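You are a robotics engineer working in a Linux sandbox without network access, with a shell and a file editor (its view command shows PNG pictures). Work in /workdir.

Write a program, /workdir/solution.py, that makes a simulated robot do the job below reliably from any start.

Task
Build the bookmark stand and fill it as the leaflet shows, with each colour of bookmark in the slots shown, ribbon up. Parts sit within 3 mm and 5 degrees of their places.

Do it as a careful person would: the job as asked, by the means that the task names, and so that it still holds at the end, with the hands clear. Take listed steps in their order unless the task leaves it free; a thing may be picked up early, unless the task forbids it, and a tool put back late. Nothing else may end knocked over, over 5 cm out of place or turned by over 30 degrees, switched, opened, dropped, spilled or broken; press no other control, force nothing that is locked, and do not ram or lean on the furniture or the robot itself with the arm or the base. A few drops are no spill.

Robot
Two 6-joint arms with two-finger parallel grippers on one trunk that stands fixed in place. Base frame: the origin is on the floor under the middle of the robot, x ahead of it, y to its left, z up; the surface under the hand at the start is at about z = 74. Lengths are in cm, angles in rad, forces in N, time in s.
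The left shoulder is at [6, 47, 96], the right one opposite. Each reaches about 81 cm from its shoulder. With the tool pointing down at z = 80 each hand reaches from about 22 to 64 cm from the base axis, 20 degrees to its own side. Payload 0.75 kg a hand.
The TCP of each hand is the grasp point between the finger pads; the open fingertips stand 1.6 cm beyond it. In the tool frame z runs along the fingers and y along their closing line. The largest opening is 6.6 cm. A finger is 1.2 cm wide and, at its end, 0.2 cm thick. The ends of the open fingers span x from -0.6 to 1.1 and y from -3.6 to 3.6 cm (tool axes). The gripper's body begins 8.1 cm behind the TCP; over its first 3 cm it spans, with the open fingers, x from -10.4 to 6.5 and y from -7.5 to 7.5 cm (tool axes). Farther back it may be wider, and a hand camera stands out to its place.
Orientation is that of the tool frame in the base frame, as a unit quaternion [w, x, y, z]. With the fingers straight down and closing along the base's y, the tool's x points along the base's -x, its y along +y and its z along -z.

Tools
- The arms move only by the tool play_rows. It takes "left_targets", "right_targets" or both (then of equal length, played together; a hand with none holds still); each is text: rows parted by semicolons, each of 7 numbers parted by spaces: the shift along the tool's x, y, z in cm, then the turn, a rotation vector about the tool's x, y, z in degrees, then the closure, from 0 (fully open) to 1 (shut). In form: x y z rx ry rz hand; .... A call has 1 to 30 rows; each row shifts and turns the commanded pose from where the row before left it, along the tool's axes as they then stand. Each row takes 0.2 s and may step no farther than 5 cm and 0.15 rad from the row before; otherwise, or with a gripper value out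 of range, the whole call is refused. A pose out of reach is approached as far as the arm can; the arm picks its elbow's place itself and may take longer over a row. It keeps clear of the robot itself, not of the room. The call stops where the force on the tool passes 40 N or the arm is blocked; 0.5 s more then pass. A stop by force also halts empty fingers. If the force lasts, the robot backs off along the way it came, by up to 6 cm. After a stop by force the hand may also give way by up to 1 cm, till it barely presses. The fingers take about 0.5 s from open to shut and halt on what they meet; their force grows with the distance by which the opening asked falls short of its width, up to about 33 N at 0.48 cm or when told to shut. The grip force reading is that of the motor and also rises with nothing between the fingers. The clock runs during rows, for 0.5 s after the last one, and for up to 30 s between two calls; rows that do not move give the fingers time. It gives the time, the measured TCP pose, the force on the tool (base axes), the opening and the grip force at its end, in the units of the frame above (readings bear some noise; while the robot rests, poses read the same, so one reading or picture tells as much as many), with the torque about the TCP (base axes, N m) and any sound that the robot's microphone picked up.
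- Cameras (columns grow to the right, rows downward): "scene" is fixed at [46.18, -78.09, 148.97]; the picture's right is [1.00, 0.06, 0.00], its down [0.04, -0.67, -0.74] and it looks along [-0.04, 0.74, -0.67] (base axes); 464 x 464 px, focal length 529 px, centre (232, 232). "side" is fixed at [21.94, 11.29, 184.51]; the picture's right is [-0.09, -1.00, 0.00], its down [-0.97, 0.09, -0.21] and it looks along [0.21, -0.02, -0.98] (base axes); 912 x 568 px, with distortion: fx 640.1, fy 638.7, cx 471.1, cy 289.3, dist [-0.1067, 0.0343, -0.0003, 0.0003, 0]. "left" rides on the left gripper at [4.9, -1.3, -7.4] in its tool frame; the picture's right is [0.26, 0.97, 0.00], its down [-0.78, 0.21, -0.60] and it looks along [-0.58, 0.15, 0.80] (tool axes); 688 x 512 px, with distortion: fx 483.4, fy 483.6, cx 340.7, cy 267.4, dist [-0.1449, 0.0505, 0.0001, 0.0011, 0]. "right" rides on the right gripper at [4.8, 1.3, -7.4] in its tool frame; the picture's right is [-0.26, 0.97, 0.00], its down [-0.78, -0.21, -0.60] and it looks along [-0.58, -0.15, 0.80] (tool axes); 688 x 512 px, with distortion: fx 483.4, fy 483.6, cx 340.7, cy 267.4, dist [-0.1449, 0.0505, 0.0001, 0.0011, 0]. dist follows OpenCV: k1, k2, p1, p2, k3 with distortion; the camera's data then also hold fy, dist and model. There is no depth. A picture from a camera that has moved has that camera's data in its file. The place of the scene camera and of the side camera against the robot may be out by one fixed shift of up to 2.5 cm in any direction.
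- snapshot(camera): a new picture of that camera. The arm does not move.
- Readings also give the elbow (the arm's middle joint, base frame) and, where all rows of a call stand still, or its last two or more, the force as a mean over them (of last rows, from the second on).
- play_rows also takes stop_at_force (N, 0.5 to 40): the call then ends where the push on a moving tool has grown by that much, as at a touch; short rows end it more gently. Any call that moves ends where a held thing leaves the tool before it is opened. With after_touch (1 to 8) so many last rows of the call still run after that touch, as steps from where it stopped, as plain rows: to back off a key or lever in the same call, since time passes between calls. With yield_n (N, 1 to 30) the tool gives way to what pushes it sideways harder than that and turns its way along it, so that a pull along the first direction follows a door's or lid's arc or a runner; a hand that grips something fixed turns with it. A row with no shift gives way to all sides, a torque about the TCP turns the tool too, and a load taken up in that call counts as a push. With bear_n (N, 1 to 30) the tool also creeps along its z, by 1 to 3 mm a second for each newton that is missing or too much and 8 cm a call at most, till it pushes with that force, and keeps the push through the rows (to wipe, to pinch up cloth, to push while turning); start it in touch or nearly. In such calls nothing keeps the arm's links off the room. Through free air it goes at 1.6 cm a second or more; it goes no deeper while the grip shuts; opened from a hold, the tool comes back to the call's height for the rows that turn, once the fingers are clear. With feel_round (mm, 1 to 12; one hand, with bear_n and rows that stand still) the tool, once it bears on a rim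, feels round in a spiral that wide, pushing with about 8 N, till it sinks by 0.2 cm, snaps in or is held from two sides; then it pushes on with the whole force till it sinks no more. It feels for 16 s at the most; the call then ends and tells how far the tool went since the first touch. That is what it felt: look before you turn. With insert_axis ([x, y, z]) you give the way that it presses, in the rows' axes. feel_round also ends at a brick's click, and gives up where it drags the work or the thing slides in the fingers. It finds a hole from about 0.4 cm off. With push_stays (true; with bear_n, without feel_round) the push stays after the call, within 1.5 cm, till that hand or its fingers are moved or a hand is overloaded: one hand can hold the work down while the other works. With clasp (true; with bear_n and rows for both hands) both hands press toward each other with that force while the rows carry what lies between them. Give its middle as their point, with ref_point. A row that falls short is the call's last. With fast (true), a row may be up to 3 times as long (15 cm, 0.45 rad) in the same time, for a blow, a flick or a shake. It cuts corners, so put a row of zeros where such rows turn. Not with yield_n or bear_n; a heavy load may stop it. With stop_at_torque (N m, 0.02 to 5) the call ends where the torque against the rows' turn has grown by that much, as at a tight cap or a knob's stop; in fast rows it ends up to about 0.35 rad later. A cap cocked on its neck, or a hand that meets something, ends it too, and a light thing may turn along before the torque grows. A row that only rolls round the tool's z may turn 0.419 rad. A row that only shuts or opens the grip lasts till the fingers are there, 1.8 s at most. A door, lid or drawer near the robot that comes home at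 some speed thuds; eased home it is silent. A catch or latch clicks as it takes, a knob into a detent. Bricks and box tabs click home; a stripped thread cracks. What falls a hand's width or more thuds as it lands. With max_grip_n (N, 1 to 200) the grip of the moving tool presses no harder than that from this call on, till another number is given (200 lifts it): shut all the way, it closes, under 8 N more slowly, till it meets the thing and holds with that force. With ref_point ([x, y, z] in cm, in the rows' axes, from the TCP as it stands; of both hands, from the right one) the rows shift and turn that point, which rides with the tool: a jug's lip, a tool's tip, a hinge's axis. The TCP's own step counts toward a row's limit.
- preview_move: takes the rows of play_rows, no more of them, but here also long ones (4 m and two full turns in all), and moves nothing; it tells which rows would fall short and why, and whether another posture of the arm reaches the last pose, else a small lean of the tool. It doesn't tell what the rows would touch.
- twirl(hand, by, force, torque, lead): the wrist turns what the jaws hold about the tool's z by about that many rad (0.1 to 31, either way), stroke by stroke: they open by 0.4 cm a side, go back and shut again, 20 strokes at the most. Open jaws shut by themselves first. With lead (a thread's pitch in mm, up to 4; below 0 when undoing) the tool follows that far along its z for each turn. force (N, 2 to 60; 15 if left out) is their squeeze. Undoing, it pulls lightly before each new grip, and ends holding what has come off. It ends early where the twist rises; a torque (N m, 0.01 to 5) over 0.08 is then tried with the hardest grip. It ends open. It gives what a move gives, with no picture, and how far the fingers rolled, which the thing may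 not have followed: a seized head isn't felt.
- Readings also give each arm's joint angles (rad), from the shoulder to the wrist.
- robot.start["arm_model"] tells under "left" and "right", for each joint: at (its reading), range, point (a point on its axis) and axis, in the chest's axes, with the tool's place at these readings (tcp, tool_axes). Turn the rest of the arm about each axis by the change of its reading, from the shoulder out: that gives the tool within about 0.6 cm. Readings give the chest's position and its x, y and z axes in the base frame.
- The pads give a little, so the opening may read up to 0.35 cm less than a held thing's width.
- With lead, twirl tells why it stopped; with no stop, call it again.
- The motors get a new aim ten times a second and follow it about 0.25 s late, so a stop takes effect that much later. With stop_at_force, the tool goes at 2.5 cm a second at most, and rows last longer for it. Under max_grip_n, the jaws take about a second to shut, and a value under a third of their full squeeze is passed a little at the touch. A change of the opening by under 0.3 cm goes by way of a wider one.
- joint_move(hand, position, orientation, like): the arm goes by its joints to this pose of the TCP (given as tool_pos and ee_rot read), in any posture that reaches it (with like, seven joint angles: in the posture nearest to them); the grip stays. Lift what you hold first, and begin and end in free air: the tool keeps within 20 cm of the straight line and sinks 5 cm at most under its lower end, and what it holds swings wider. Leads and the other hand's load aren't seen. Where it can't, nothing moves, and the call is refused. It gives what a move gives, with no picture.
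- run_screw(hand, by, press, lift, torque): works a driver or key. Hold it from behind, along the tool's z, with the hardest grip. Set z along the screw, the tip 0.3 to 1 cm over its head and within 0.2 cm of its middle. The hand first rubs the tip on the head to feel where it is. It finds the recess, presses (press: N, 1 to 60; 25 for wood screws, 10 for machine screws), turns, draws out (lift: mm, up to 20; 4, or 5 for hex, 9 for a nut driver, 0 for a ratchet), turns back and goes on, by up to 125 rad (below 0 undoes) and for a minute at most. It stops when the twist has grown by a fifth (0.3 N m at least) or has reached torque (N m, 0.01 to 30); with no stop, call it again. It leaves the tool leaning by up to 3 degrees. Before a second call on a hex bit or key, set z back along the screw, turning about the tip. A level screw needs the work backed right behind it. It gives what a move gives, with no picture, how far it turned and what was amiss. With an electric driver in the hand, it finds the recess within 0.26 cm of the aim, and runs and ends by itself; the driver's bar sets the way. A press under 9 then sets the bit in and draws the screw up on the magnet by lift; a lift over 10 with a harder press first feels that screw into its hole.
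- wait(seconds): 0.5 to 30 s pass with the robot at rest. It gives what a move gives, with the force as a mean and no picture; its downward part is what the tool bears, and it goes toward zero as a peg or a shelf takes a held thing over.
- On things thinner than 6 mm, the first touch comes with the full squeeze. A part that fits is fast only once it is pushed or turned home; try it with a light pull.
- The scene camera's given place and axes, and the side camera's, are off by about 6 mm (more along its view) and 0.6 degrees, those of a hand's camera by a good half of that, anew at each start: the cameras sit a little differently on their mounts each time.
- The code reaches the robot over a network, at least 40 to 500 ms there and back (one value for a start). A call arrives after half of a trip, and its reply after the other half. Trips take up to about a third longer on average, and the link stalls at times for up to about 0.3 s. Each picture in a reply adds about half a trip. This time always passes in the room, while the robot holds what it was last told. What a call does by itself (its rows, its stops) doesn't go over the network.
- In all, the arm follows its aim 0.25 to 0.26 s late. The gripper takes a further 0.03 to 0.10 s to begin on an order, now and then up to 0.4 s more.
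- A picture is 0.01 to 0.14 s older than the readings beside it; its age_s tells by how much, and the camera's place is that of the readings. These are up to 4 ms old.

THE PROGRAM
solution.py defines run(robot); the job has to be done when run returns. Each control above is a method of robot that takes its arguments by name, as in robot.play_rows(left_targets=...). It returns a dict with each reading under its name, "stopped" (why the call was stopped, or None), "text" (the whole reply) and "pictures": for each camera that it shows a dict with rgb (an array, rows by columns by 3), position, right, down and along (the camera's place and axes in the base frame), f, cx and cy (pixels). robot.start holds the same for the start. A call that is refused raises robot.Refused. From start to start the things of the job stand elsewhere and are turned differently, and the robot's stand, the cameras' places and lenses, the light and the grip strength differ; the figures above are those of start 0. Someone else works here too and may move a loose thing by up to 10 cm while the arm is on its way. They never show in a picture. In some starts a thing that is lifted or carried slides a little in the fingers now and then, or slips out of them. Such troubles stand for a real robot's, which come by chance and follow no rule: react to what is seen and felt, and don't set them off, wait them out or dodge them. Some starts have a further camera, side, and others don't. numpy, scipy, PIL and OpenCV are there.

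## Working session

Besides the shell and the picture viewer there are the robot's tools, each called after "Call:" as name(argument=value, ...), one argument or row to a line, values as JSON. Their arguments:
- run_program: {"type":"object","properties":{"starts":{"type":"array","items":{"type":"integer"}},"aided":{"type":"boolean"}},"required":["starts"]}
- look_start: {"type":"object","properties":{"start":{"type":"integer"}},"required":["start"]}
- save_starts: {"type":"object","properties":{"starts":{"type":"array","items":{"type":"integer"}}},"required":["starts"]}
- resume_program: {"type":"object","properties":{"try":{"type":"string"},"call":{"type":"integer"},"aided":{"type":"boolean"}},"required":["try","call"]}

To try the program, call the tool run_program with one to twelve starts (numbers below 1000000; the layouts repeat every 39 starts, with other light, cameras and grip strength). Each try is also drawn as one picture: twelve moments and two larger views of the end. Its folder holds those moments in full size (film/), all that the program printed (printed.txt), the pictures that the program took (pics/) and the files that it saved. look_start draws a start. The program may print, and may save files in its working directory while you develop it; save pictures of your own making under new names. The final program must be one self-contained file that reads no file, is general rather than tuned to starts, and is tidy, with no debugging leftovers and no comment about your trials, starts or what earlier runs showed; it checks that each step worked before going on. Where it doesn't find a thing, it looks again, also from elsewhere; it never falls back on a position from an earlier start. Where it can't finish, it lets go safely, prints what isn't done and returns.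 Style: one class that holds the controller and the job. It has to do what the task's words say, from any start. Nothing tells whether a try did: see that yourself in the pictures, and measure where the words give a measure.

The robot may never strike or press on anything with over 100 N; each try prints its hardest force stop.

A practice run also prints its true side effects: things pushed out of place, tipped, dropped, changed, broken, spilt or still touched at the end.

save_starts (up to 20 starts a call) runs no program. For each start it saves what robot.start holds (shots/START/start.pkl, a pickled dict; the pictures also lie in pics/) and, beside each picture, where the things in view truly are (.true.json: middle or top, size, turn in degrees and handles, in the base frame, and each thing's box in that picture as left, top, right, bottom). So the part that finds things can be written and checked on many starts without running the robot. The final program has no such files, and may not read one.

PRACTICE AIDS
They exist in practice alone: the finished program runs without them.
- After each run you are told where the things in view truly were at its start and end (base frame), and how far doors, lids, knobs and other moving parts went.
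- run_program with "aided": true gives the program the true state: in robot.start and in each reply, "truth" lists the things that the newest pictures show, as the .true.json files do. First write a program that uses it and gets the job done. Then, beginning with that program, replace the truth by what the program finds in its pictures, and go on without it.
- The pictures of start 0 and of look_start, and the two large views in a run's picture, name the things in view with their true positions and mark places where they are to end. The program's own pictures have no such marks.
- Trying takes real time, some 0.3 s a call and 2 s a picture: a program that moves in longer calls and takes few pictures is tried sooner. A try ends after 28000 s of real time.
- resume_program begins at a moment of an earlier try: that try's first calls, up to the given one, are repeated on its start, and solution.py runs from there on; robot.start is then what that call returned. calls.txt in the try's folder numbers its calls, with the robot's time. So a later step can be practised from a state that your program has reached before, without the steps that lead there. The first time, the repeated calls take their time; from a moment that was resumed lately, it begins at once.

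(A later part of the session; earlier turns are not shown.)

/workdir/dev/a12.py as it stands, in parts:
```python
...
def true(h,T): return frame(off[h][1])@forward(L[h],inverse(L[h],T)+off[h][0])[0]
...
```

```bash
cd /workdir && cat dev/vis.py dev/core.py
```

```text
from parts import *
#---
# ---------------------------------------------------------------- pictures

# Each material is a stretch in (log red/green, log blue/green), from pale to deep, and a width.
MAT = np.array([-0.223, -0.154], np.float32)
COLOURS = {
    "mat": ((-0.27, -0.15), (-0.19, -0.15), 0.05),
    "white": ((-0.07, -0.13), (0.05, -0.09), 0.06),
    "grey": ((-0.1, -0.13), (0.05, -0.07), 0.12),
    "pine": ((-0.01, -0.25), (0.2, -0.48), 0.075),
    "ply": ((0.08, -0.3), (0.26, -0.6), 0.075),
    "orange": ((0.29, -0.35), (0.55, -0.7), 0.07),
    "rose": ((0.16, -0.06), (0.4, -0.03), 0.07),
    "sky": ((-0.06, 0.02), (-0.14, 0.16), 0.06),
    "green": ((-0.25, -0.15), (-0.52, -0.18), 0.06),
    "pink": ((0.17, -0.05), (0.62, 0.13), 0.08),
    "yellow": ((0.08, -0.7), (0.13, -1.5), 0.11),
    "blue": ((-0.18, 0.07), (-0.44, 0.32), 0.08),
}


def likeness(chroma, colour):
    """From 0 to 1, how well chroma values fit a colour, or any of several parted by spaces."""
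    best = 0
    for name in colour.split():
        pale, deep, width = (np.float32(value) for value in COLOURS[name])
        run, offset = deep - pale, chroma - pale
        offset = offset - np.clip(offset @ run / (run @ run), 0, 1)[..., None] * run
        best = np.maximum(best, np.exp(-0.5 * (offset[..., 0] ** 2 + offset[..., 1] ** 2) / width ** 2))
    return best


def camera_pose(picture):
    axes = np.array([picture["right"], picture["down"], picture["along"]]).T
    return frame(picture["position"], Rotation.from_matrix(axes).as_matrix())


def develop(picture, cast):
    """Shading, chroma and the robot's dark parts; the mat's known colour gives the colour cast."""
    rgb = picture["rgb"].astype(np.float32)
    soft = cv2.GaussianBlur(rgb, (0, 0), 1.2)
    logs = np.log(soft + 2)
    chroma = logs[..., ::2] - logs[..., 1:2]
    lit = (soft[::4, ::4, 1] > 75) & (soft[::4, ::4, 1] < 245)
    some, greens = chroma[::4, ::4][lit], soft[::4, ::4, 1][lit]
    middle, light = (MAT, 140.0) if cast is None else (MAT + cast.tint, cast.light)
    for radius in (0.13, 0.09, 0.05) if cast is None else (0.06, 0.04):
        near = norm(some - middle, axis=1) < radius
        if near.sum() > 1500:
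            middle, light = np.median(some[near], 0), np.median(greens[near])
    chroma = chroma - (middle - MAT)
    dark = (soft[..., 1] < 0.58 * light) & (norm(chroma - np.float32([-0.02, -0.1]), axis=2) < 0.15)
    dark = cv2.morphologyEx(dark.astype(np.uint8), cv2.MORPH_CLOSE, np.ones((5, 5)))
    _, labels, stats, _ = cv2.connectedComponentsWithStats(cv2.morphologyEx(dark, cv2.MORPH_OPEN, np.ones((9, 9))))
    covered = ((stats[:, 4] > 5000)[labels] & (labels > 0)).astype(np.uint8)
    return Record(shade=cv2.GaussianBlur(16 * np.sqrt(rgb), (0, 0), 0.8), chroma=np.ascontiguousarray(chroma),
                  covered=covered, cast=Record(tint=middle - MAT, light=light),
                  focal=np.array([picture["f"], picture.get("fy", picture["f"])]),
                  centre=np.array([picture["cx"], picture["cy"]]), size=np.array(rgb.shape[1::-1]),
                  distortion=picture.get("dist", np.zeros(5)))


def project(view, points):
    """Pixels of points given in the camera's axes; those well out of its view go far off the picture."""
    depth = np.maximum(points[..., 2], 1e-3)
    x, y = np.clip(points[..., 0] / depth, -2, 2), np.clip(points[..., 1] / depth, -2, 2)
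    k1, k2, p1, p2 = view.distortion[:4]
    r2 = x * x + y * y
    gain = 1 + k1 * r2 + k2 * r2 * r2 + 2 * p1 * y + 2 * p2 * x
    return np.stack([x * gain + p2 * r2, y * gain + p1 * r2], -1) * view.focal + view.centre


def in_picture(view, pixels, border=3):
    return ((pixels > border) & (pixels < view.size - 1 - border)).all(-1)


def pick(image, pixels):
    index = np.clip(np.rint(pixels).astype(int), 0, np.array(image.shape[1::-1]) - 1)
    return image[index[..., 1], index[..., 0]]


def hidden(points, scene):
    """Which points lie behind a solid of the scene, a list of shapes and poses in the camera's axes."""
    behind = np.zeros(len(points), bool)
    for body, pose in scene:
        if not len(body.low):
            continue
        eye, rays = inv(pose)[:3, 3], points @ pose[:3, :3] + 1e-9
        index = np.arange(len(points))
        for low, high in ((body.low.min(0)[None], body.high.max(0)[None]), (body.low + 0.02, body.high - 0.02)):
            a, b = (low - eye) / rays[index, None], (high - eye) / rays[index, None]
            enter, leave = np.minimum(a, b).max(2), np.maximum(a, b).min(2)
            index = index[((enter < leave) & (enter < 1) & (leave > 0)).any(1)]
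        behind[index] = True
    return behind


def visible_edges(view, body, pose, scene):
    """The edge samples of a shape that the camera sees, with the normal in the picture pointing off its face."""
    sight = inv(pose)[:3, 3] - body.points
    sight /= norm(sight, axis=1)[:, None]
    first, second = (sight * body.first).sum(1), (sight * body.second).sum(1)
    points = apply(pose, body.points)
    pixels = project(view, points)
    index = np.flatnonzero((np.where(body.convex, np.maximum(first, second), np.minimum(first, second)) > 0.02)
                           & (np.abs((sight * body.along).sum(1)) < 0.995)
                           & in_picture(view, pixels) & (pick(view.covered, pixels) == 0))
    index = index[~hidden(points[index], scene)]
    points, pixels = points[index], pixels[index]
    slope = np.stack([project(view, points + 1e-3 * axis) - pixels for axis in np.eye(3)], 2) * 1e3
    along = np.einsum("nij,nj->ni", slope, body.along[index] @ pose[:3, :3].T)
    length = norm(along, axis=1)
    normal = along[:, ::-1] * (-1, 1) / length[:, None]
    gradient = np.einsum("nij,ni->nj", slope, normal)
    off_face = np.where((first > second)[index, None], body.second[index], body.first[index]) @ pose[:3, :3].T
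    sign = np.where((gradient * off_face).sum(1) < 0, -1, 1)[:, None]
    return Record(points=points, pixels=pixels, normal=normal * sign, gradient=gradient * sign,
                  outline=np.minimum(first, second)[index] < 0.02,
                  weight=body.weight[index] * np.minimum(1, length / 15))


def edge_profiles(view, edges, colour, reach):
    """Across each edge sample: the contrast, how much it looks like an edge, and how the colours fit."""
    steps = np.arange(-reach - 3, reach + 4)[None, :, None]
    line = edges.pixels[:, None] + steps * edges.normal[:, None]
    along = (edges.normal[:, ::-1] * (-1, 1))[:, None]

    def read(image, shift=0):
        return cv2.remap(image, (line + shift * along).astype(np.float32), None, cv2.INTER_LINEAR,
                         borderMode=cv2.BORDER_REPLICATE)

    before, after = read(view.shade, -1.5), read(view.shade, 1.5)
    mean = (before + read(view.shade) + after) / 3
    contrast = norm(mean[:, 4:-2] - mean[:, 2:-4], axis=2) / 2
    clean = np.maximum(contrast - 0.4 * norm(before - after, axis=2)[:, 3:-3], 0)
    strength = 0.7 * clean ** 2 / (clean ** 2 + 4) + 0.3 * clean / (clean + 12)
    strength[(pick(view.covered, line) > 0)[:, 3:-3] | ~in_picture(view, line)[:, 3:-3]] = 0.15
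    like = likeness(read(view.chroma), colour)
    inner, outer = np.maximum(like[:, :-6], like[:, 1:-5]), like[:, 6:]
    return contrast, strength, strength * (0.3 + 0.7 * inner) * (1 - 0.4 * outer * edges.outline[:, None]), inner


def scatter_search(appeal, weight, slopes, doubt, offset, rng):
    """The twist within the doubt that puts most edge samples on edges, by ever narrower random draws."""
    reach = appeal.shape[1] // 2
    some = rng.permutation(len(appeal))[:350]
    appeal, slopes = appeal[some].astype(np.float32), slopes[some]
    weight = weight[some] * min(weight.sum(), 80) / weight[some].sum()
    rows, firmness = np.arange(len(some)) * appeal.shape[1], inv(doubt)
    best, cloud = -offset[None], 1.5 * doubt
    for blur in reach / 9 * 0.7 ** np.arange(7):
        draws = best[rng.integers(len(best), size=1000)] + rng.normal(size=(1000, 6)) @ np.linalg.cholesky(cloud).T
        draws[:len(best)] = best
        columns = np.clip(draws @ slopes.T + reach + 0.5, 0, 2 * reach).astype(np.int32)
        score = cv2.GaussianBlur(appeal, (0, 1), max(blur, 0.6)).ravel()[rows + columns] @ weight
        score -= 0.25 * (((draws + offset) @ firmness) * (draws + offset)).sum(1)
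        best = draws[np.argsort(-score)[:30]]
        cloud = 0.6 * np.cov(best.T) + 0.04 * cloud
    return best[0]


def fit_edges(view, members, pose, doubt, scene, rng):
    """Fits a rigid group of shapes, expected at a pose in the camera's axes, to the picture's edges."""
    offset, fit = np.zeros(6), None
    for stage in range(5):
        placed = [(body, pose @ twist(offset) @ local) for body, local in members]
        groups = [(body, visible_edges(view, body, where, scene + placed)) for body, where in placed]
        groups = [(body, edges) for body, edges in groups if len(edges.points)]
        if sum(edges.weight.sum() for _, edges in groups) < 6:
            return None
        points, gradient, weight = (np.concatenate([getattr(edges, key) for _, edges in groups])
                                    for key in ("points", "gradient", "weight"))
        slopes = np.hstack([gradient, np.cross(points, gradient)]) @ adjoint(pose @ twist(offset))
        blur = np.percentile(np.sqrt(((slopes @ doubt) * slopes).sum(1)), 90)
        wide = stage == 0 and blur > 1.2 or stage == 1 and blur > 8
        reach = int(np.clip(3.5 * blur, 6, 14 if stage else 100)) if wide else 3
        contrast, strength, appeal, inner = (np.concatenate(part) for part in zip(
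            *(edge_profiles(view, edges, body.colour, reach) for body, edges in groups)))
        if wide:
            narrowed = doubt if stage == 0 else inv(inv(doubt) + slopes.T @ slopes / (6 * len(slopes)))
            step = scatter_search(appeal, weight, slopes, narrowed, 0 * offset, rng)
            offset = untwist(twist(offset) @ twist(step))
            continue
        peaks = (contrast[:, 1:-1] >= contrast[:, 2:]) & (contrast[:, 1:-1] > contrast[:, :-2])
        rows = np.arange(len(peaks))
        at = 1 + np.argmax(peaks * appeal[:, 1:-1] * np.exp(-np.arange(1 - reach, reach) ** 2 / 8), 1)
        found = peaks[rows, at - 1]
        low, top, high = (contrast[rows, at + k] for k in (-1, 0, 1))
        miss = np.where(found, at - reach + 0.5 * (low - high) / np.minimum(low - 2 * top + high, -1e-6), 0)
        step = np.zeros(6)
        for width in (1.5, 1.0, 0.8, 0.8):
            trust = weight * found * appeal[rows, at] / (1 + ((miss - slopes @ step) / width) ** 2) ** 2
            information = (slopes.T * trust) @ slopes
            step = np.linalg.solve(information + inv(doubt), (slopes.T * trust) @ miss - inv(doubt) @ offset)
        offset = untwist(twist(offset) @ twist(step))
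        on_edge = found & (strength[rows, at] > 0.3) & (np.abs(miss - slopes @ step) < 1.1)
        settled = fit is not None or np.abs(slopes @ step).max() < 0.7
        fit = Record(pose=pose @ twist(offset), information=information, amount=weight.sum(),
                     edges=np.average(on_edge, weights=weight), colour=np.average(inner[:, reach], weights=weight),
                     surprise=np.sqrt(offset @ inv(doubt) @ offset))
        if settled:
            break
    return fit


def surface_points(body, count, rng):
    """Random points on the faces of a shape's boxes, the underside left out."""
    size = body.high - body.low
    area = (size.prod(1)[:, None] / size * (2, 2, 1)).ravel()
    box, axis = np.divmod(rng.choice(len(area), count, p=area / area.sum()), 3)
    where = rng.uniform(0.04, 0.96, (count, 3))
    where[np.arange(count), axis] = np.where(axis == 2, 1, rng.integers(2, size=count))
    return body.low[box] + where * size[box]


def search_colours(views, members, rest, allowed, rng, count=3):
    """The likeliest places on the table of a group of shapes that rests in a given attitude, by colour alone."""
    patches = [(body.colour, apply(rest @ local, surface_points(body, 90 // len(members) + 12, rng)))
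               for body, local in members]
    corners = apply(rest, members[0][0].points)
    low, high = corners.min(0), corners.max(0)
    ring = rng.uniform(-1, 1, (40, 2))
    ring[np.arange(40), np.arange(40) % 2] = np.where(np.arange(40) % 4 < 2, 1, -1)
    ring = np.c_[(low + high)[:2] / 2 + ring * ((high - low)[:2] / 2 + 2), np.full(40, low[2] + 0.5)]
    layers = []
    for view in views:
        chroma, free = view.chroma[::2, ::2], (view.covered | view.known)[::2, ::2] == 0
        like = {colour: likeness(chroma, colour) for colour in {"mat"} | {colour for colour, _ in patches}}
        for colour, points in patches:
            layers.append((view, (like[colour] - 0.7 * like["mat"] - 0.25) * free / len(patches), points))
        layers.append((view, -like[patches[0][0]] * free, ring))

    def score(spots):
        total = np.zeros(len(spots))
        rotations = turn("z", spots[:, 2:]).transpose(0, 2, 1)
        for view, image, points in layers:
            pixels = project(view, apply(inv(view.pose), points @ rotations + (spots * (1, 1, 0))[:, None]))
            total += (pick(image, pixels / 2) * in_picture(view, pixels)).mean(1)
        return np.where(allowed(spots), total, -np.inf)

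    spots = rng.uniform((15, -65, -180), (80, 65, 180), (40000, 3))
    spots = spots[allowed(spots)]
    lure = np.full(len(spots), 1e-6)
    for view, image, points in layers:
        pixels = project(view, apply(inv(view.pose), spots * (1, 1, 0) + (0, 0, points[:, 2].mean())))
        lure += np.maximum(pick(image, pixels / 2), 0) * in_picture(view, pixels)
    spots = spots[rng.choice(len(spots), 2000, p=lure / lure.sum())]
    spots[:, 2] += rng.normal(0, 30, len(spots))
    marks = score(spots)
    found = []
    for _ in range(count):
        best = spots[np.argmax(marks)]
        for step in (3, 2, 1.2, 0.6, 0.3):
            draws = np.vstack([best, best + step * rng.normal(size=(120, 3)) * (1, 1, 3)])
            scores = score(draws)
            best = draws[np.argmax(scores)]
        found.append((scores.max(), flat(best[0], best[1], 0, best[2]) @ rest))
        for spot in (best, spots[np.argmax(marks)]):
            marks[(norm(spots[:, :2] - spot[:2], axis=1) < 3) & (np.abs(wrap(spots[:, 2] - spot[2])) < 25)] = -np.inf
    return sorted(found, key=lambda item: -item[0])
from vis import *
from arm import *
#---
# ---------------------------------------------------------------- the robot and its job

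HANDS = ("left", "right")
OTHER = {"left": "right", "right": "left"}
SLOP = spread(0.08, 0.08, 0.08, 0.2, 0.2, 0.2)
JITTER = spread(0.012, 0.012, 0.012, 0.08, 0.08, 0.08)


class Trouble(Exception):
    """A step did not work."""


class BookmarkStand:
    """Controls both arms, keeps one joint estimate of arms, cameras and parts, and does the job."""

    def __init__(self, robot):
        self.robot = robot
        self.reading = robot.start
        self.rng = np.random.default_rng(0)
        self.nodes, self.doubt = {}, np.zeros((0, 0))
        self.arms = {}
        for hand in HANDS:
            links, tool = arm_links(robot.start, hand), self.read_tool(hand)
            picture = robot.start["pictures"].get(hand) or robot.snapshot(camera=hand)["pictures"][hand]
            self.arms[hand] = Record(links=links, angles=inverse(links, tool), offsets=np.zeros(6), command=tool,
                                     opening=WIDEST, learnt=np.zeros((2, 6)), mount=inv(tool) @ camera_pose(picture),
                                     view=develop(picture, None))
            self.add(hand + " shoulder", None, frame(links.shoulder), spread(0.4, 0.4, 0.3, 0.15, 0.15, 0.1))
            self.add(hand + " joints", hand + " shoulder", np.eye(4), np.diag(np.radians([1.2, 0.6, 0.8, 3, 2, 1]) ** 2))
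            self.add(hand + " flange", hand + " joints", np.eye(4), spread(0.15, 0.1, 0.15, 0.3, 0.3, 0.3))
            self.add(hand, hand + " flange", np.eye(4), SLOP)
            self.add(hand + " camera", hand, self.arms[hand].mount, spread(0.3, 0.3, 0.5, 0.3, 0.3, 0.4))
            self.pose_joints(hand)
            self.absorb(self.sensitivity(hand), np.diag([4.0, 4, 4, 0, 0, 0]), JITTER)

    # ------------------------------------------------------------ the estimate

    def add(self, name, parent, pose, doubt, body=None):
        """Enters a frame with its pose on its parent, or starts its estimate anew."""
        if name not in self.nodes:
            self.nodes[name] = Record(block=slice(len(self.doubt), len(self.doubt) + 6), gain=np.eye(6), shape=None)
            self.doubt = np.pad(self.doubt, (0, 6))
        node = self.nodes[name]
        node.parent, node.pose, node.shape, node.lost = parent, pose, body or node.shape, False
        self.doubt[node.block] = self.doubt[:, node.block] = 0
        self.doubt[node.block, node.block] = doubt

    def where(self, name):
        if name is None:
            return np.eye(4)
        return self.where(self.nodes[name].parent) @ self.nodes[name].pose

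    def relative(self, name, origin):
        return inv(self.where(origin)) @ self.where(name)

    def sensitivity(self, name, origin=None):
        """How errors of the whole estimate move a frame against another, in its own axes."""
        if name is None:
            return np.zeros((6, len(self.doubt)))
        node = self.nodes[name]
        rows = adjoint(inv(node.pose)) @ self.sensitivity(node.parent)
        rows[:, node.block] += node.gain
        return rows if origin is None else rows - adjoint(self.relative(origin, name)) @ self.sensitivity(origin)

    def doubt_of(self, name, origin=None):
        rows = self.sensitivity(name, origin)
        return rows @ self.doubt @ rows.T

    def loosen(self, name, doubt):
        block = self.nodes[name].block
        self.doubt[block, block] += doubt

    def attach(self, name, parent, doubt):
        """Lets a thing ride on another frame from where it is now."""
        node = self.nodes[name]
        change = np.eye(len(self.doubt))
        change[node.block] = self.sensitivity(name, parent)
        node.pose, node.parent = self.relative(name, parent), parent
        self.doubt = change @ self.doubt @ change.T
        self.loosen(name, doubt)

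    def pose_joints(self, hand):
        arm, node = self.arms[hand], self.nodes[hand + " joints"]
        tool, node.gain, _ = forward(arm.links, arm.angles + arm.offsets)
        node.pose = frame(-arm.links.shoulder) @ tool

    def set_angles(self, hand, tool):
        """Takes in a read pose; the part of the arm's error that depends on posture fades with the way gone."""
        arm, node = self.arms[hand], self.nodes[hand]
        kept = np.exp(-separation(forward(arm.links, arm.angles)[0], tool) / 40)
        arm.angles = inverse(arm.links, tool)
        node.pose = twist(kept * untwist(node.pose))
        self.doubt[node.block] *= kept
        self.doubt[:, node.block] *= kept
        self.loosen(hand, (1 - kept ** 2) * SLOP)
        self.pose_joints(hand)

    def absorb(self, rows, information, noise):
        cross = self.doubt @ rows.T
        self.doubt -= cross @ information @ inv(np.eye(6) + (rows @ cross + noise) @ information) @ cross.T
        self.doubt = (self.doubt + self.doubt.T) / 2

    def correct(self, name, origin, pose, information, noise):
        """Kalman update from the fitted pose of one frame on another."""
        rows, prior = self.sensitivity(name, origin), self.doubt_of(name, origin)
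        expected = self.relative(name, origin)
        goal = expected @ twist(prior @ inv(prior + noise) @ untwist(inv(expected) @ pose))
        for _ in range(2):
            miss = untwist(inv(self.relative(name, origin)) @ goal)
            change = self.doubt @ rows.T @ np.linalg.solve(prior + 0.01 * noise, miss)
            for key, node in self.nodes.items():
                if key.endswith("joints"):
                    self.arms[key.split()[0]].offsets += change[node.block]
                    self.pose_joints(key.split()[0])
                else:
                    node.pose = node.pose @ twist(change[node.block])
        self.absorb(self.sensitivity(name, origin), information, noise)

    def things(self):
        return [name for name, node in self.nodes.items() if node.shape and not node.lost]

    def family(self, name):
        """A thing and all that rides on it."""
        return [name] + [member for child in self.things() if self.nodes[child].parent == name
                         for member in self.family(child)]

    def held(self, hand):
        return next((name for name in self.things() if self.nodes[name].parent == hand), None)

    # ------------------------------------------------------------ seeing

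    def snap(self, hand):
        """A new picture from a hand, with both grippers masked out."""
        arm = self.arms[hand]
        picture = self.robot.snapshot(camera=hand)["pictures"][hand]
        self.set_angles(hand, camera_pose(picture) @ inv(arm.mount))
        view = arm.view = develop(picture, arm.view.cast)
        view.camera, view.fits = hand + " camera", {}
        for owner in HANDS:
            for side in (-1, 1):
                corners = finger_corners(self.reading[owner + "_opening"], side)
                corners = apply(self.relative(owner, view.camera), [*corners, *(1.7 * corners[4:] - 0.7 * corners[:4])])
                if (corners[:, 2] > 1).all():
                    cv2.fillConvexPoly(view.covered, cv2.convexHull(project(view, corners).astype(np.int32)), 1)
        view.covered = cv2.dilate(view.covered, np.ones((9, 9)))
        view.pose = self.where(view.camera)
        return view

    def scene(self, view, without=()):
        return [(self.nodes[name].shape, self.relative(name, view.camera))
                for name in self.things() if name not in without]

    def try_fit(self, view, name, slack=JITTER, together=False):
        names = self.family(name) if together else [name]
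        members = [(self.nodes[member].shape, self.relative(member, name)) for member in names]
        fit = fit_edges(view, members, self.relative(name, view.camera), self.doubt_of(name, view.camera) + slack,
                        self.scene(view, names), self.rng)
        if fit:
            fit.good = fit.edges > (0.33 if together else 0.45) and fit.colour > 0.25 and fit.surprise < 7
        return fit

    def update(self, view, names=None):
        """Fits the things in a picture one by one, the best known and best seen first."""
        scene, seen = self.scene(view), {}
        for name in names or self.things():
            pose = self.relative(name, view.camera)
            edges = visible_edges(view, self.nodes[name].shape, pose, scene)
            if edges.weight.sum() > 6:
                slopes = np.hstack([edges.gradient, np.cross(edges.points, edges.gradient)]) @ adjoint(pose)
                seen[name] = (edges.weight.sum(), slopes.T @ slopes / len(slopes))

        def blur(name):
            return np.sqrt((self.doubt_of(name, view.camera) * seen[name][1]).sum())

        def promise(name):
            return sum(seen[member][0] for member in self.family(name) if member in seen) / (3 + blur(name))

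        while seen:
            name = max(seen, key=promise)
            if blur(name) > 4 and len(self.family(name)) > 1:
                rough = spread(0.1, 0.1, 0.1, 0.4, 0.4, 0.4)
                fit = self.try_fit(view, name, rough, together=True)
                if fit and fit.good and fit.amount > 2 * blur(name):
                    self.correct(name, view.camera, fit.pose, fit.information, rough)
            fit = self.try_fit(view, name) if seen[name][0] > min(1.5 * blur(name), 30) else None
            if fit:
                view.fits[name] = fit
                if fit.good:
                    self.correct(name, view.camera, fit.pose, fit.information, JITTER)
            del seen[name]
        view.pose = self.where(view.camera)
        return view

    def calibrate_camera(self, hand, view):
        """Finds where the camera sits on its hand from the outline of the open fingers."""
        bare = Record(**{**vars(view), "covered": 0 * view.covered})
        fits = [fit_edges(bare, [(fingers_shape(), np.eye(4))], self.relative(hand, view.camera),
                          self.doubt_of(hand, view.camera) + JITTER, [], self.rng) for _ in range(4)]
        fit = max(filter(None, fits), key=lambda fit: fit.edges, default=None)
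        if fit is None or fit.edges < 0.8:
            return False
        self.correct(hand, view.camera, fit.pose, fit.information / 4, JITTER)
        return True

    # ------------------------------------------------------------ moving

    def read_tool(self, hand):
        w, x, y, z = self.reading[hand + "_ee_rot"]
        return frame(self.reading[hand + "_tool_pos"], Rotation.from_quat([x, y, z, w]).as_matrix())

    def as_read(self, hand, poses):
        """The joint angles that will be read when the tool truly is at these poses."""
        arm = self.arms[hand]
        ideal = frame(arm.links.shoulder) @ inv(self.where(hand + " shoulder")) @ poses
        return inverse(arm.links, ideal @ self.relative(hand + " joints", hand)) - arm.offsets

    def play(self, hand, commands, **options):
        """Sends commanded poses as rows; tells whether they all ran."""
        arm = self.arms[hand]
        rows = []
        for command in commands:
            step = untwist(inv(arm.command) @ command)
            count = int(max(norm(step[:3]) / 4.8, norm(step[3:]) / 0.145)) + 1
            for index in range(count):
                shift = twist(-step * index / count)[:3, :3] @ step[:3] / count
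                rows.append([*shift, *np.degrees(step[3:] / count), 1 - arm.opening / WIDEST])
            arm.command = command
        for first in range(0, len(rows), 30):
            text = "; ".join(" ".join(f"{value:.4f}" for value in row) for row in rows[first:first + 30])
            self.reading = self.robot.play_rows(**{hand + "_targets": text}, **options)
            if self.reading["stopped"]:
                break
        tool = self.read_tool(hand)
        self.set_angles(hand, tool)
        if self.reading["stopped"] or separation(tool, arm.command) > 6:
            arm.command = tool
            return False
        return True

    def follow(self, hand, poses, learn=True, hold=1, **options):
        """Runs through true tool poses, each joint's aim leading it by its sag and friction."""
        arm = self.arms[hand]
        turning = start = arm.angles
        spare = inverse(arm.links, arm.command) - start - joint_play(arm.links, start)[0]
        way, commands = np.zeros(6), []
        for angles in self.as_read(hand, np.array(poses)):
            moved = np.abs(angles - turning) > 6e-4
            way, turning = np.where(moved, np.sign(angles - turning), way), np.where(moved, angles, turning)
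            sag, friction = joint_play(arm.links, angles)
            lead = np.where(way == 0, spare, way * friction + np.where(way > 0, *arm.learnt))
            commands.append(forward(arm.links, turning + sag + lead)[0])
        done = self.play(hand, commands + commands[-1:] * hold, **options)
        if done and learn:
            short = np.clip(turning - arm.angles, -0.015, 0.015) * np.abs(way)
            arm.learnt = np.clip(arm.learnt + short * (0.4 + 0.15 * np.array([way, -way])), -0.04, 0.04)
        return done

    def move(self, hand, *goals, speed=3.0, **options):
        """Moves along straight legs at so many cm a row, easing in and out."""
        links, poses, here = self.arms[hand].links, [], self.where(hand)
        for goal in goals:
            trace = between(links, here, goal, np.linspace(0, 1, 5))
            length = sum(separation(a, b) for a, b in zip(trace, trace[1:]))
            count = int(1.3 * length / speed + 0.7 * np.sqrt(length)) + 1
            poses += list(between(links, here, goal, np.sin(np.pi / 2 * np.arange(1, count + 1) / count) ** 2))
            here = goal
        return self.follow(hand, poses, **options)

    def grip(self, hand, opening, **options):
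        self.arms[hand].opening = opening
        self.play(hand, [self.arms[hand].command] * 2, **options)
        return self.reading[hand + "_opening"]
```

```bash
cd /workdir && cat dev/exp1.py dev/truth.py summ.py mont.py dev/t0.py dev/a12.py; ls shots/0 shots/0/pics; python3 -c "
import json;d=json.load(open('shots/0/pics/000_scene.true.json'));print(json.dumps(d)[:3500])"
```

```text
import sys,pickle;sys.path.insert(0,'/workdir/dev')
from arm import *
from kin import rpose,gap
np.set_printoptions(linewidth=200,suppress=True,precision=2)
class C:
    def __init__(s,robot):
        s.r=robot;s.last=robot.start;s.log=[];s.moves=[]
        s.a={h:Record(L=arm_links(robot.start,h),cmd=rpose(robot.start,h),grip=0,band=np.array([4,13,10,3,3,5])*1e-3,bias=np.zeros(6)) for h in('left','right')}
    def play(s,h,cmds,**kw):
        a=s.a[h];rows=[]
        for T in cmds:
            d=untwist(inv(a.cmd)@T);a.cmd=T;rows.append(' '.join('%.4f'%v for v in [*d[:3],*np.degrees(d[3:]),a.grip]))
        for k in range(0,len(rows),30): s.last=s.r.play_rows(**{h+'_targets':';'.join(rows[k:k+30])},**kw)
        if s.last['stopped'] or not s.last['text'].startswith('clock') or not s.last['text'].endswith(']]'): print('TEXT',s.last['stopped'],[l for l in s.last['text'].split('\n') if not l.startswith(('left_','right_','chest'))])
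    def go(s,h,T,ff=True,step=3,hold=0,**kw):
        a=s.a[h];A=rpose(s.last,h);g=gap(T,A);n=int(max(norm(g[:3])/step,norm(g[3:])/.08))+2
        u=(1-np.cos(np.pi*np.arange(n+1)/n))/2
        Q=np.array([inverse(a.L,frame(A[:3,3]+g[:3]*t,twist(g*t)[:3,:3]@A[:3,:3])) for t in u])
        lead=inverse(a.L,a.cmd)-Q[0];cm=[];l0=lead.copy();ref=Q[0].copy()
        for q in Q[1:]:
            m=np.abs(q-ref)>4e-4;lead=np.where(m,a.bias+np.sign(q-ref)*a.band*ff,lead);ref=np.where(m,q,ref);cm.append(forward(a.L,q+lead)[0])
        s.play(h,cm+[cm[-1]]*hold,**kw)
        s.moves.append(dict(h=h,q0=Q[0],want=Q[-1],l0=l0,lead=lead,got=inverse(a.L,rpose(s.last,h)),err=gap(rpose(s.last,h),T),g=g,F=s.last[h+'_contact_force'],M=s.last[h+'_wrist_torque']))
    def snap(s,c,tag):
        r=s.r.snapshot(camera=c);s.log.append(dict(tag=tag,c=c,p=r['pictures'][c],truth=r['truth'],r={k:v for k,v in s.last.items() if k not in('truth','pictures')}))
def ori(yaw,tilt=0,roll=0): return turn('z',yaw)@turn('y',-tilt)@turn('x',roll)@DOWN
def run(robot):
    c=C(robot);rng=np.random.default_rng(1)
    try:
        home={'left':frame([30,35,102],ori(0)),'right':frame([30,-35,102],ori(0))}
        for h in home:
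            c.last=robot.joint_move(hand=h,position=home[h][:3,3].tolist(),orientation=[0,0,1,0]);c.a[h].cmd=home[h];print('jm',gap(rpose(c.last,h),home[h]))
        for h in home:
            n=0
            while n<18:
                tgt=np.array([48,rng.uniform(5,40) if h=='left' else rng.uniform(-20,12),76]);R=ori(rng.uniform(-130,40)*(1 if h=='left' else -1),rng.uniform(-20,30),rng.uniform(-20,20))
                look=R@[-.58,.15 if h=='left' else -.15,.8];z=rng.uniform(97,106)+7;cam=tgt+look*(z-76)/look[2];T=frame(cam-R@[4.9,0,-7.4],R);q=inverse(c.a[h].L,T)
                if (q+[0,0,1.57,0,0,0]<JOINT_LOW).any() or (q+[0,0,1.57,0,0,0]>JOINT_HIGH).any() or T[0,3]<20 or T[0,3]>56 or abs(T[1,3])>48 or abs(q[5])>1.7: continue
                c.go(h,T);c.snap(h,'cal');n+=1
            T=frame([36,20,100],ori(-60)) if h=='left' else frame([30,-3,100],ori(50))
            c.go(h,T);T[2,3]=84;c.go(h,T);c.snap(h,'micro')
            for i in range(40):
                T=T@twist(rng.normal(size=6)*[1,1,1,.03,.03,.03]*rng.choice([.08,.15,.4]));c.go(h,T)
                if i<14:c.snap(h,'micro')
            T[2,3]=102;c.go(h,T);c.go(h,home[h])
            T=frame([27,-2,100],ori(-90,0)) if h=='left' else frame([36,-48,100],ori(0,-10))
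            c.go(h,T);T[2,3]=82;c.go(h,T)
            for g in(0,.4,.7,1,0):
                c.a[h].grip=g;c.go(h,T,hold=3);c.snap(h,'finger');print(g,c.last[h+'_opening'],c.last[h+'_finger_force'])
            T[2,3]=102;c.go(h,T);c.go(h,home[h])
        c.go('left',frame([36,8,100],ori(0)));c.go('right',frame([36,-20,106],ori(90,50)));c.snap('right','body')
        c.go('left',frame([36,8,100],ori(-90)));c.snap('right','body');c.a['left'].grip=1;c.go('left',frame([36,8,100],ori(-90)),hold=3);c.snap('right','body')
        c.go('right',home['right'])
        c.go('left',frame([36,23,100],ori(-90)));c.go('left',frame([36,23,76.4],ori(-90)));c.go('left',frame([33,6,76.4],ori(-90)),step=.6);c.go('left',frame([33,8,95],ori(-90)))
    finally:
        pickle.dump((c.log,c.moves,{h:a.L for h,a in c.a.items()},robot.start['truth']),open('log.pkl','wb'))
import sys;sys.path.insert(0,'/workdir')
from parts import *
SH={'bookmark stand base':(base_shape(),.7),'stepped side':(side_shape(),2.3),'slotted rail':(rail_shape(),1.1),'pink sign':(shape(*notched(.2,4,1),'rose'),2),'blue back board':(shape(*notched(.2,5.6,1),'sky'),2.8),'bookmark holder':(holder_shape(),1.6),'wood parts board':(rack_shape(),1.9)}
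for c in('green','pink','yellow','blue'): SH[c+' bookmark']=(bookmark_shape(c),7.7)
def bodies(t):
    t=[x for x in t if x['name'] in SH];N=[x['name'] for x in t]
    B=[(SH[x['name']][0],flat(*x['centre'],x['yaw'])@flat(0,0,-SH[x['name']][1])) for x in t]
    if 'wood parts board' not in N and 'blue back board' in N: B.append((SH['wood parts board'][0],B[N.index('blue back board')][1]@flat(0,-5,-.8)))
    bm=[x for x in t if x['name'].endswith(' bookmark')]
    if 'bookmark holder' not in N and len(bm)==8: B.append((SH['bookmark holder'][0],flat(*np.mean([x['centre'][:2] for x in bm],0)-[.07,0],74,bm[0]['yaw'])))
    return B
import json,pickle,glob,numpy as np
def things(s):
    out={}
    for c in ['scene','side','left','right']:
        try: t=json.load(open(f'shots/{s}/pics/000_{c}.true.json'))['things']
        except: continue
        for x in t: out[(x['name'],tuple(x['centre']))]=x
    return list(out.values())
if __name__=='__main__':
  for s in range(40):
    d=pickle.load(open(f'shots/{s}/start.pkl','rb'))
    print('==',s,d['left_tool_pos'],d['right_tool_pos'],d['chest position'],{c:(np.round(p['position']).tolist(),p['rgb'].shape[:2],p['f']) for c,p in d['pictures'].items()})
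    for x in sorted(things(s),key=lambda x:x['name']):
        if 'bookmark' in x['name'] and x['size'][0]<5: continue
        print('   ',x['name'][-10:],x['centre'],x['size'] if s<3 else '',x['yaw'],x['tilt'],end=';')
    print()
import sys
from PIL import Image, ImageDraw
def mont(files,out,cols=2,rot=True,scale=1.0):
    ims=[Image.open(f).convert('RGB') for f in files]
    ims=[m.rotate(180) if (rot and m.size==(688,512)) else m for m in ims]
    w=max(m.size[0] for m in ims); h=max(m.size[1] for m in ims)
    w,h=int(w*scale),int(h*scale)
    W=Image.new('RGB',(w*cols,h*((len(ims)+cols-1)//cols)))
    for i,m in enumerate(ims):
        m=m.resize((int(m.size[0]*scale),int(m.size[1]*scale)),Image.LANCZOS)
        ImageDraw.Draw(m).text((3,3),files[i].split('/')[-1],fill=(255,0,255))
        W.paste(m,((i%cols)*w,(i//cols)*h))
    W.save(out,quality=90)
if __name__=='__main__':
    mont(sys.argv[4:],sys.argv[1],int(sys.argv[2]),True,float(sys.argv[3]))
from geo import *
from v0 import project,campose,rectify
def robot_mask(rgb):
    b=cv2.GaussianBlur(rgb,(0,0),1.2).astype(np.int16); mx=b.max(2); mn=b.min(2)
    m=((mx<80)&(mx-mn<14+0.12*mx)).astype(np.uint8)
    m=cv2.morphologyEx(m,cv2.MORPH_OPEN,np.ones((7,7)))
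    n,l,st,_=cv2.connectedComponentsWithStats(m)
    m=(st[:,4]>2500)[l]&(l>0)
    return cv2.dilate(m.astype(np.uint8),np.ones((11,11)))>0
def hidden(eye,P,bodies):
    out=np.zeros(len(P),bool)
    for sh,T in bodies:
        W=inv(T);o=apply(W,eye);d=apply(W,P)-o; d[np.abs(d)<1e-9]=1e-9
        a=(sh.low+.03-o)/d[:,None];b=(sh.high-.03-o)/d[:,None]
        t0=np.minimum(a,b).max(2);t1=np.maximum(a,b).min(2)
        out|=((t0<t1)&(t0<1)&(t1>0)).any(1)
    return out
def samples(p,C,bodies,use=None):
    out=[]
    for k,(sh,T) in enumerate(bodies):
        if use is not None and k not in use: continue
        v=apply(inv(T),C[:3,3])-sh.points; v/=norm(v,axis=1)[:,None]
        a=(v*sh.first).sum(1)>0.03;b=(v*sh.second).sum(1)>0.03
        M=inv(C)@T;Pc=apply(M,sh.points)
        ok=np.where(sh.convex,a|b,a&b)&(Pc[:,2]>2)&(np.abs(Pc[:,:2]).max(1)<Pc[:,2])
        i=np.flatnonzero(ok); i=i[~hidden(C[:3,3],apply(T,sh.points[i]),bodies)]
        out.append(np.c_[Pc[i],sh.along[i]@M[:3,:3].T,sh.weight[i],np.full(len(i),k)])
    o=np.vstack(out);uv=project(p,o[:,:3]);h,w=p['rgb'].shape[:2]
    ok=(uv>3).all(1)&(uv<[w-4,h-4]).all(1)
    return o[ok],uv[ok]
def fitcam(p,C,bodies,cov,ranges=(60,25,8,4,3)):
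    if 'sm' not in p:
        p['sm']=cv2.GaussianBlur(np.sqrt(p['rgb'].astype(np.float32))*16,(0,0),0.9); p['mask']=robot_mask(p['rgb']).astype(np.float32)
    rng=np.random.default_rng(0)
    for R in ranges:
        o,uv=samples(p,C,bodies);Pc=o[:,:3]
        t=project(p,Pc+.01*o[:,3:6])-uv;t/=norm(t,axis=1)[:,None]+1e-12;n=np.c_[-t[:,1],t[:,0]]
        g=np.stack([((project(p,Pc+.001*e)-uv)*n).sum(1)*1000 for e in np.eye(3)],1)
        J=-np.c_[g,np.cross(Pc,g)]
        s=np.arange(-R-1,R+2)
        def prof(off,im):
            m=(uv[:,None]+s[None,:,None]*n[:,None]+off*t[:,None]).astype(np.float32)
            return cv2.remap(im,m[...,0],m[...,1],cv2.INTER_LINEAR,borderMode=cv2.BORDER_REPLICATE)
        a,b,c=prof(-1,p['sm']),prof(0,p['sm']),prof(1,p['sm']);m=(a+b+c)/3
        G=norm(m[:,2:]-m[:,:-2],axis=2)/2; X=norm(a-c,axis=2)[:,1:-1]/2
        msk=prof(0,p['mask'])[:,1:-1]>0
        E=np.maximum(G-1.5*X,0);L=E**2/(E**2+2.5**2);L[msk]=0.1
        w=o[:,6]
        if R>5:
            mu=np.zeros(6);S=cov*(R/60)**2
            for it in range(8):
                sg=max(.7,R/12*.7**it);Ls=cv2.GaussianBlur(L,(0,1),sg)
                D=rng.multivariate_normal(mu,S,1500);D[0]=mu
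                k=np.clip(np.rint(D@J.T).astype(int)+R,0,2*R)
                sc=Ls[np.arange(len(L)),k]@w-0.5*np.einsum('ij,jk,ik->i',D,inv(cov),D)
                e=D[np.argsort(-sc)[:40]];mu=e[:10].mean(0);S=np.cov(e.T)*1.3
            C=C@twist(e[0]);continue
        pk=np.zeros_like(G,bool);pk[:,1:-1]=(G[:,1:-1]>=G[:,2:])&(G[:,1:-1]>G[:,:-2])
        Lp=L*pk*~msk;k=np.argmax(Lp*np.exp(-.5*(s[1:-1]/(R/2))**2),1).clip(1,2*R-1);i=np.arange(len(k))
        r=k-R+.5*(G[i,k-1]-G[i,k+1])/(G[i,k-1]-2*G[i,k]+G[i,k+1]-1e-9);q=Lp[i,k];r[q==0]=0
        d=np.zeros(6)
        for it in range(8):
            ww=w*q/(1+((r-J@d)/.6)**2)**2
            H=(J.T*ww)@J+inv(cov);d=np.linalg.solve(H,(J.T*ww)@r)
        C=C@twist(d)
    vis=~msk[:,R]
    return C,((q>.4)&(np.abs(r-J@d)<1))[vis].mean(),inv(H)
def draw(p,C,bodies,z=1):
    im=cv2.resize(p['rgb'],None,fx=z,fy=z,interpolation=cv2.INTER_CUBIC);o,uv=samples(p,C,bodies)
    for u in uv: cv2.circle(im,tuple(np.rint(((u+.5)*z-.5)*16).astype(int)),14,(255,0,255),-1,cv2.LINE_AA,4)
    return im[::-1,::-1].copy()
def box(sx,sy,z0,z1):
    b=(-sx/2,sx/2,-sy/2,sy/2,z0,z1);return shape(block(*b),[b],None)
def grid(ims,cols):
    ims=list(ims)+[ims[0]*0]*(-len(ims)%cols)
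    return np.vstack([np.hstack(ims[i:i+cols]) for i in range(0,len(ims),cols)])
def save(im,f='/workdir/my/m.jpg'): cv2.imwrite(f,im[...,::-1])
def pad(ims):
    w=max(i.shape[1] for i in ims);return np.vstack([np.pad(i,((0,4),(0,w-i.shape[1]),(0,0))) for i in ims])
def hs(ims):
    h=max(i.shape[0] for i in ims);return np.hstack([np.pad(i,((0,h-i.shape[0]),(0,4),(0,0))) for i in ims])
from core import *
import pickle
from t0 import save
from kin import rpose
log,mv,L,tr=pickle.load(open('../runs/006_start57/log.pkl','rb'))
off={'left':(np.radians([1.29,-.15,-.08,-3.76,-1.73,.14]),[-.58,.27,0]),'right':(np.radians([-1.2,-.55,0,4.28,1.54,-.08]),[.5,-.47,-.2])}
def true(h,T): return frame(off[h][1])@forward(L[h],inverse(L[h],T)+off[h][0])[0]
ims=[]
for x in [x for x in log if x['tag']=='body'][:2]:
    v=develop(x['p'],None);R=rpose(x['r'],'right');C=true('right',R)@inv(R)@camera_pose(x['p'])
    c,r=arm_balls(L['left'],true('left',rpose(x['r'],'left'))[None],hand_balls('left',6.6));c=apply(inv(C),c[0]);im=x['p']['rgb'].copy();im[v.covered>0,2]=120
    for u,q,z in zip(project(v,c),r,c[:,2]): cv2.circle(im,tuple(u.astype(int)),int(483*q/z),(255,0,255),1)
    ims.append(im[::-1,::-1][:420,:560])
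save(np.hstack(ims))
shots/0:
pics
start.pkl

shots/0/pics:
000_left.json
000_left.png
000_left.true.json
000_right.json
000_right.png
000_right.true.json
000_scene.json
000_scene.png
000_scene.true.json
000_side.json
000_side.png
000_side.true.json
{"time_s": 0.0, "things": [{"name": "bookmark stand base", "centre": [49.9, -6.3, 74.7], "size": [25.6, 13.0, 1.4], "yaw": -161.0, "tilt": 0, "foot_top_z": [74.0, 75.4], "box": [196, 219, 344, 294]}, {"name": "stepped side", "centre": [63.9, 34.7, 80.1], "size": [12.8, 0.6, 6.6], "yaw": -90.0, "tilt": 0, "foot_top_z": [76.7, 83.4], "box": [324, 107, 333, 143]}, {"name": "stepped side", "centre": [63.9, 20.3, 80.1], "size": [12.8, 0.6, 6.6], "yaw": -90.0, "tilt": 0, "foot_top_z": [76.7, 83.4], "box": [328, 139, 339, 180]}, {"name": "slotted rail", "centre": [38.8, 29.9, 75.6], "size": [25.2, 2.4, 2.2], "yaw": 130.0, "tilt": 3, "foot_top_z": [74.0, 77.3], "box": [208, 131, 260, 172]}, {"name": "slotted rail", "centre": [50.7, 27.5, 75.9], "size": [25.2, 2.4, 2.2], "yaw": -90.0, "tilt": 0, "foot_top_z": [74.8, 77.0], "box": [267, 118, 278, 186]}, {"name": "pink sign", "centre": [55.3, 27.5, 76.8], "size": [25.2, 0.4, 4.0], "yaw": -90.0, "tilt": 0, "foot_top_z": [74.8, 78.8], "box": [289, 113, 295, 187]}, {"name": "blue back board", "centre": [59.5, 27.5, 77.6], "size": [25.2, 0.4, 5.6], "yaw": -90.0, "tilt": 0, "foot_top_z": [74.8, 80.4], "box": [306, 107, 316, 188]}, {"name": "green bookmark", "centre": [58.1, -37.0, 82.7], "size": [4.5, 0.3, 15.4], "yaw": -91.0, "tilt": 1, "foot_top_z": [75.0, 90.4], "box": [320, 333, 338, 409]}, {"name": "pink bookmark", "centre": [49.0, -42.7, 82.7], "size": [4.5, 0.3, 15.4], "yaw": -91.0, "tilt": 1, "foot_top_z": [75.0, 90.4], "box": [258, 366, 268, 444]}, {"name": "yellow bookmark", "centre":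 [48.9, -25.3, 82.7], "size": [4.5, 0.3, 15.4], "yaw": -91.0, "tilt": 1, "foot_top_z": [75.0, 90.4], "box": [261, 266, 266, 338]}, {"name": "blue bookmark", "centre": [57.8, -31.2, 82.7], "size": [4.5, 0.3, 15.4], "yaw": -91.0, "tilt": 1, "foot_top_z": [75.0, 90.4], "box": [318, 299, 330, 373]}, {"name": "yellow bookmark", "centre": [58.0, -42.8, 82.7], "size": [4.5, 0.3, 15.4], "yaw": -91.0, "tilt": 1, "foot_top_z": [75.0, 90.4], "box": [323, 370, 342, 448]}, {"name": "blue bookmark", "centre": [49.1, -36.9, 82.7], "size": [4.5, 0.3, 15.4], "yaw": -91.0, "tilt": 1, "foot_top_z": [75.0, 90.4], "box": [259, 329, 269, 405]}, {"name": "green bookmark", "centre": [49.1, -31.1, 82.7], "size": [4.5, 0.3, 15.4], "yaw": -91.0, "tilt": 1, "foot_top_z": [75.0, 90.4], "box": [260, 296, 269, 370]}, {"name": "pink bookmark", "centre": [58.2, -25.4, 82.7], "size": [4.5, 0.3, 15.4], "yaw": -91.0, "tilt": 1, "foot_top_z": [75.0, 90.4], "box": [316, 270, 332, 342]}, {"name": "bookmark holder", "centre": [53.5, -34.1, 75.6], "size": [26.0, 15.0, 3.2], "yaw": -91.0, "tilt": 0, "foot_top_z": [74.0, 77.2], "box": [236, 311, 346, 464]}]}
```

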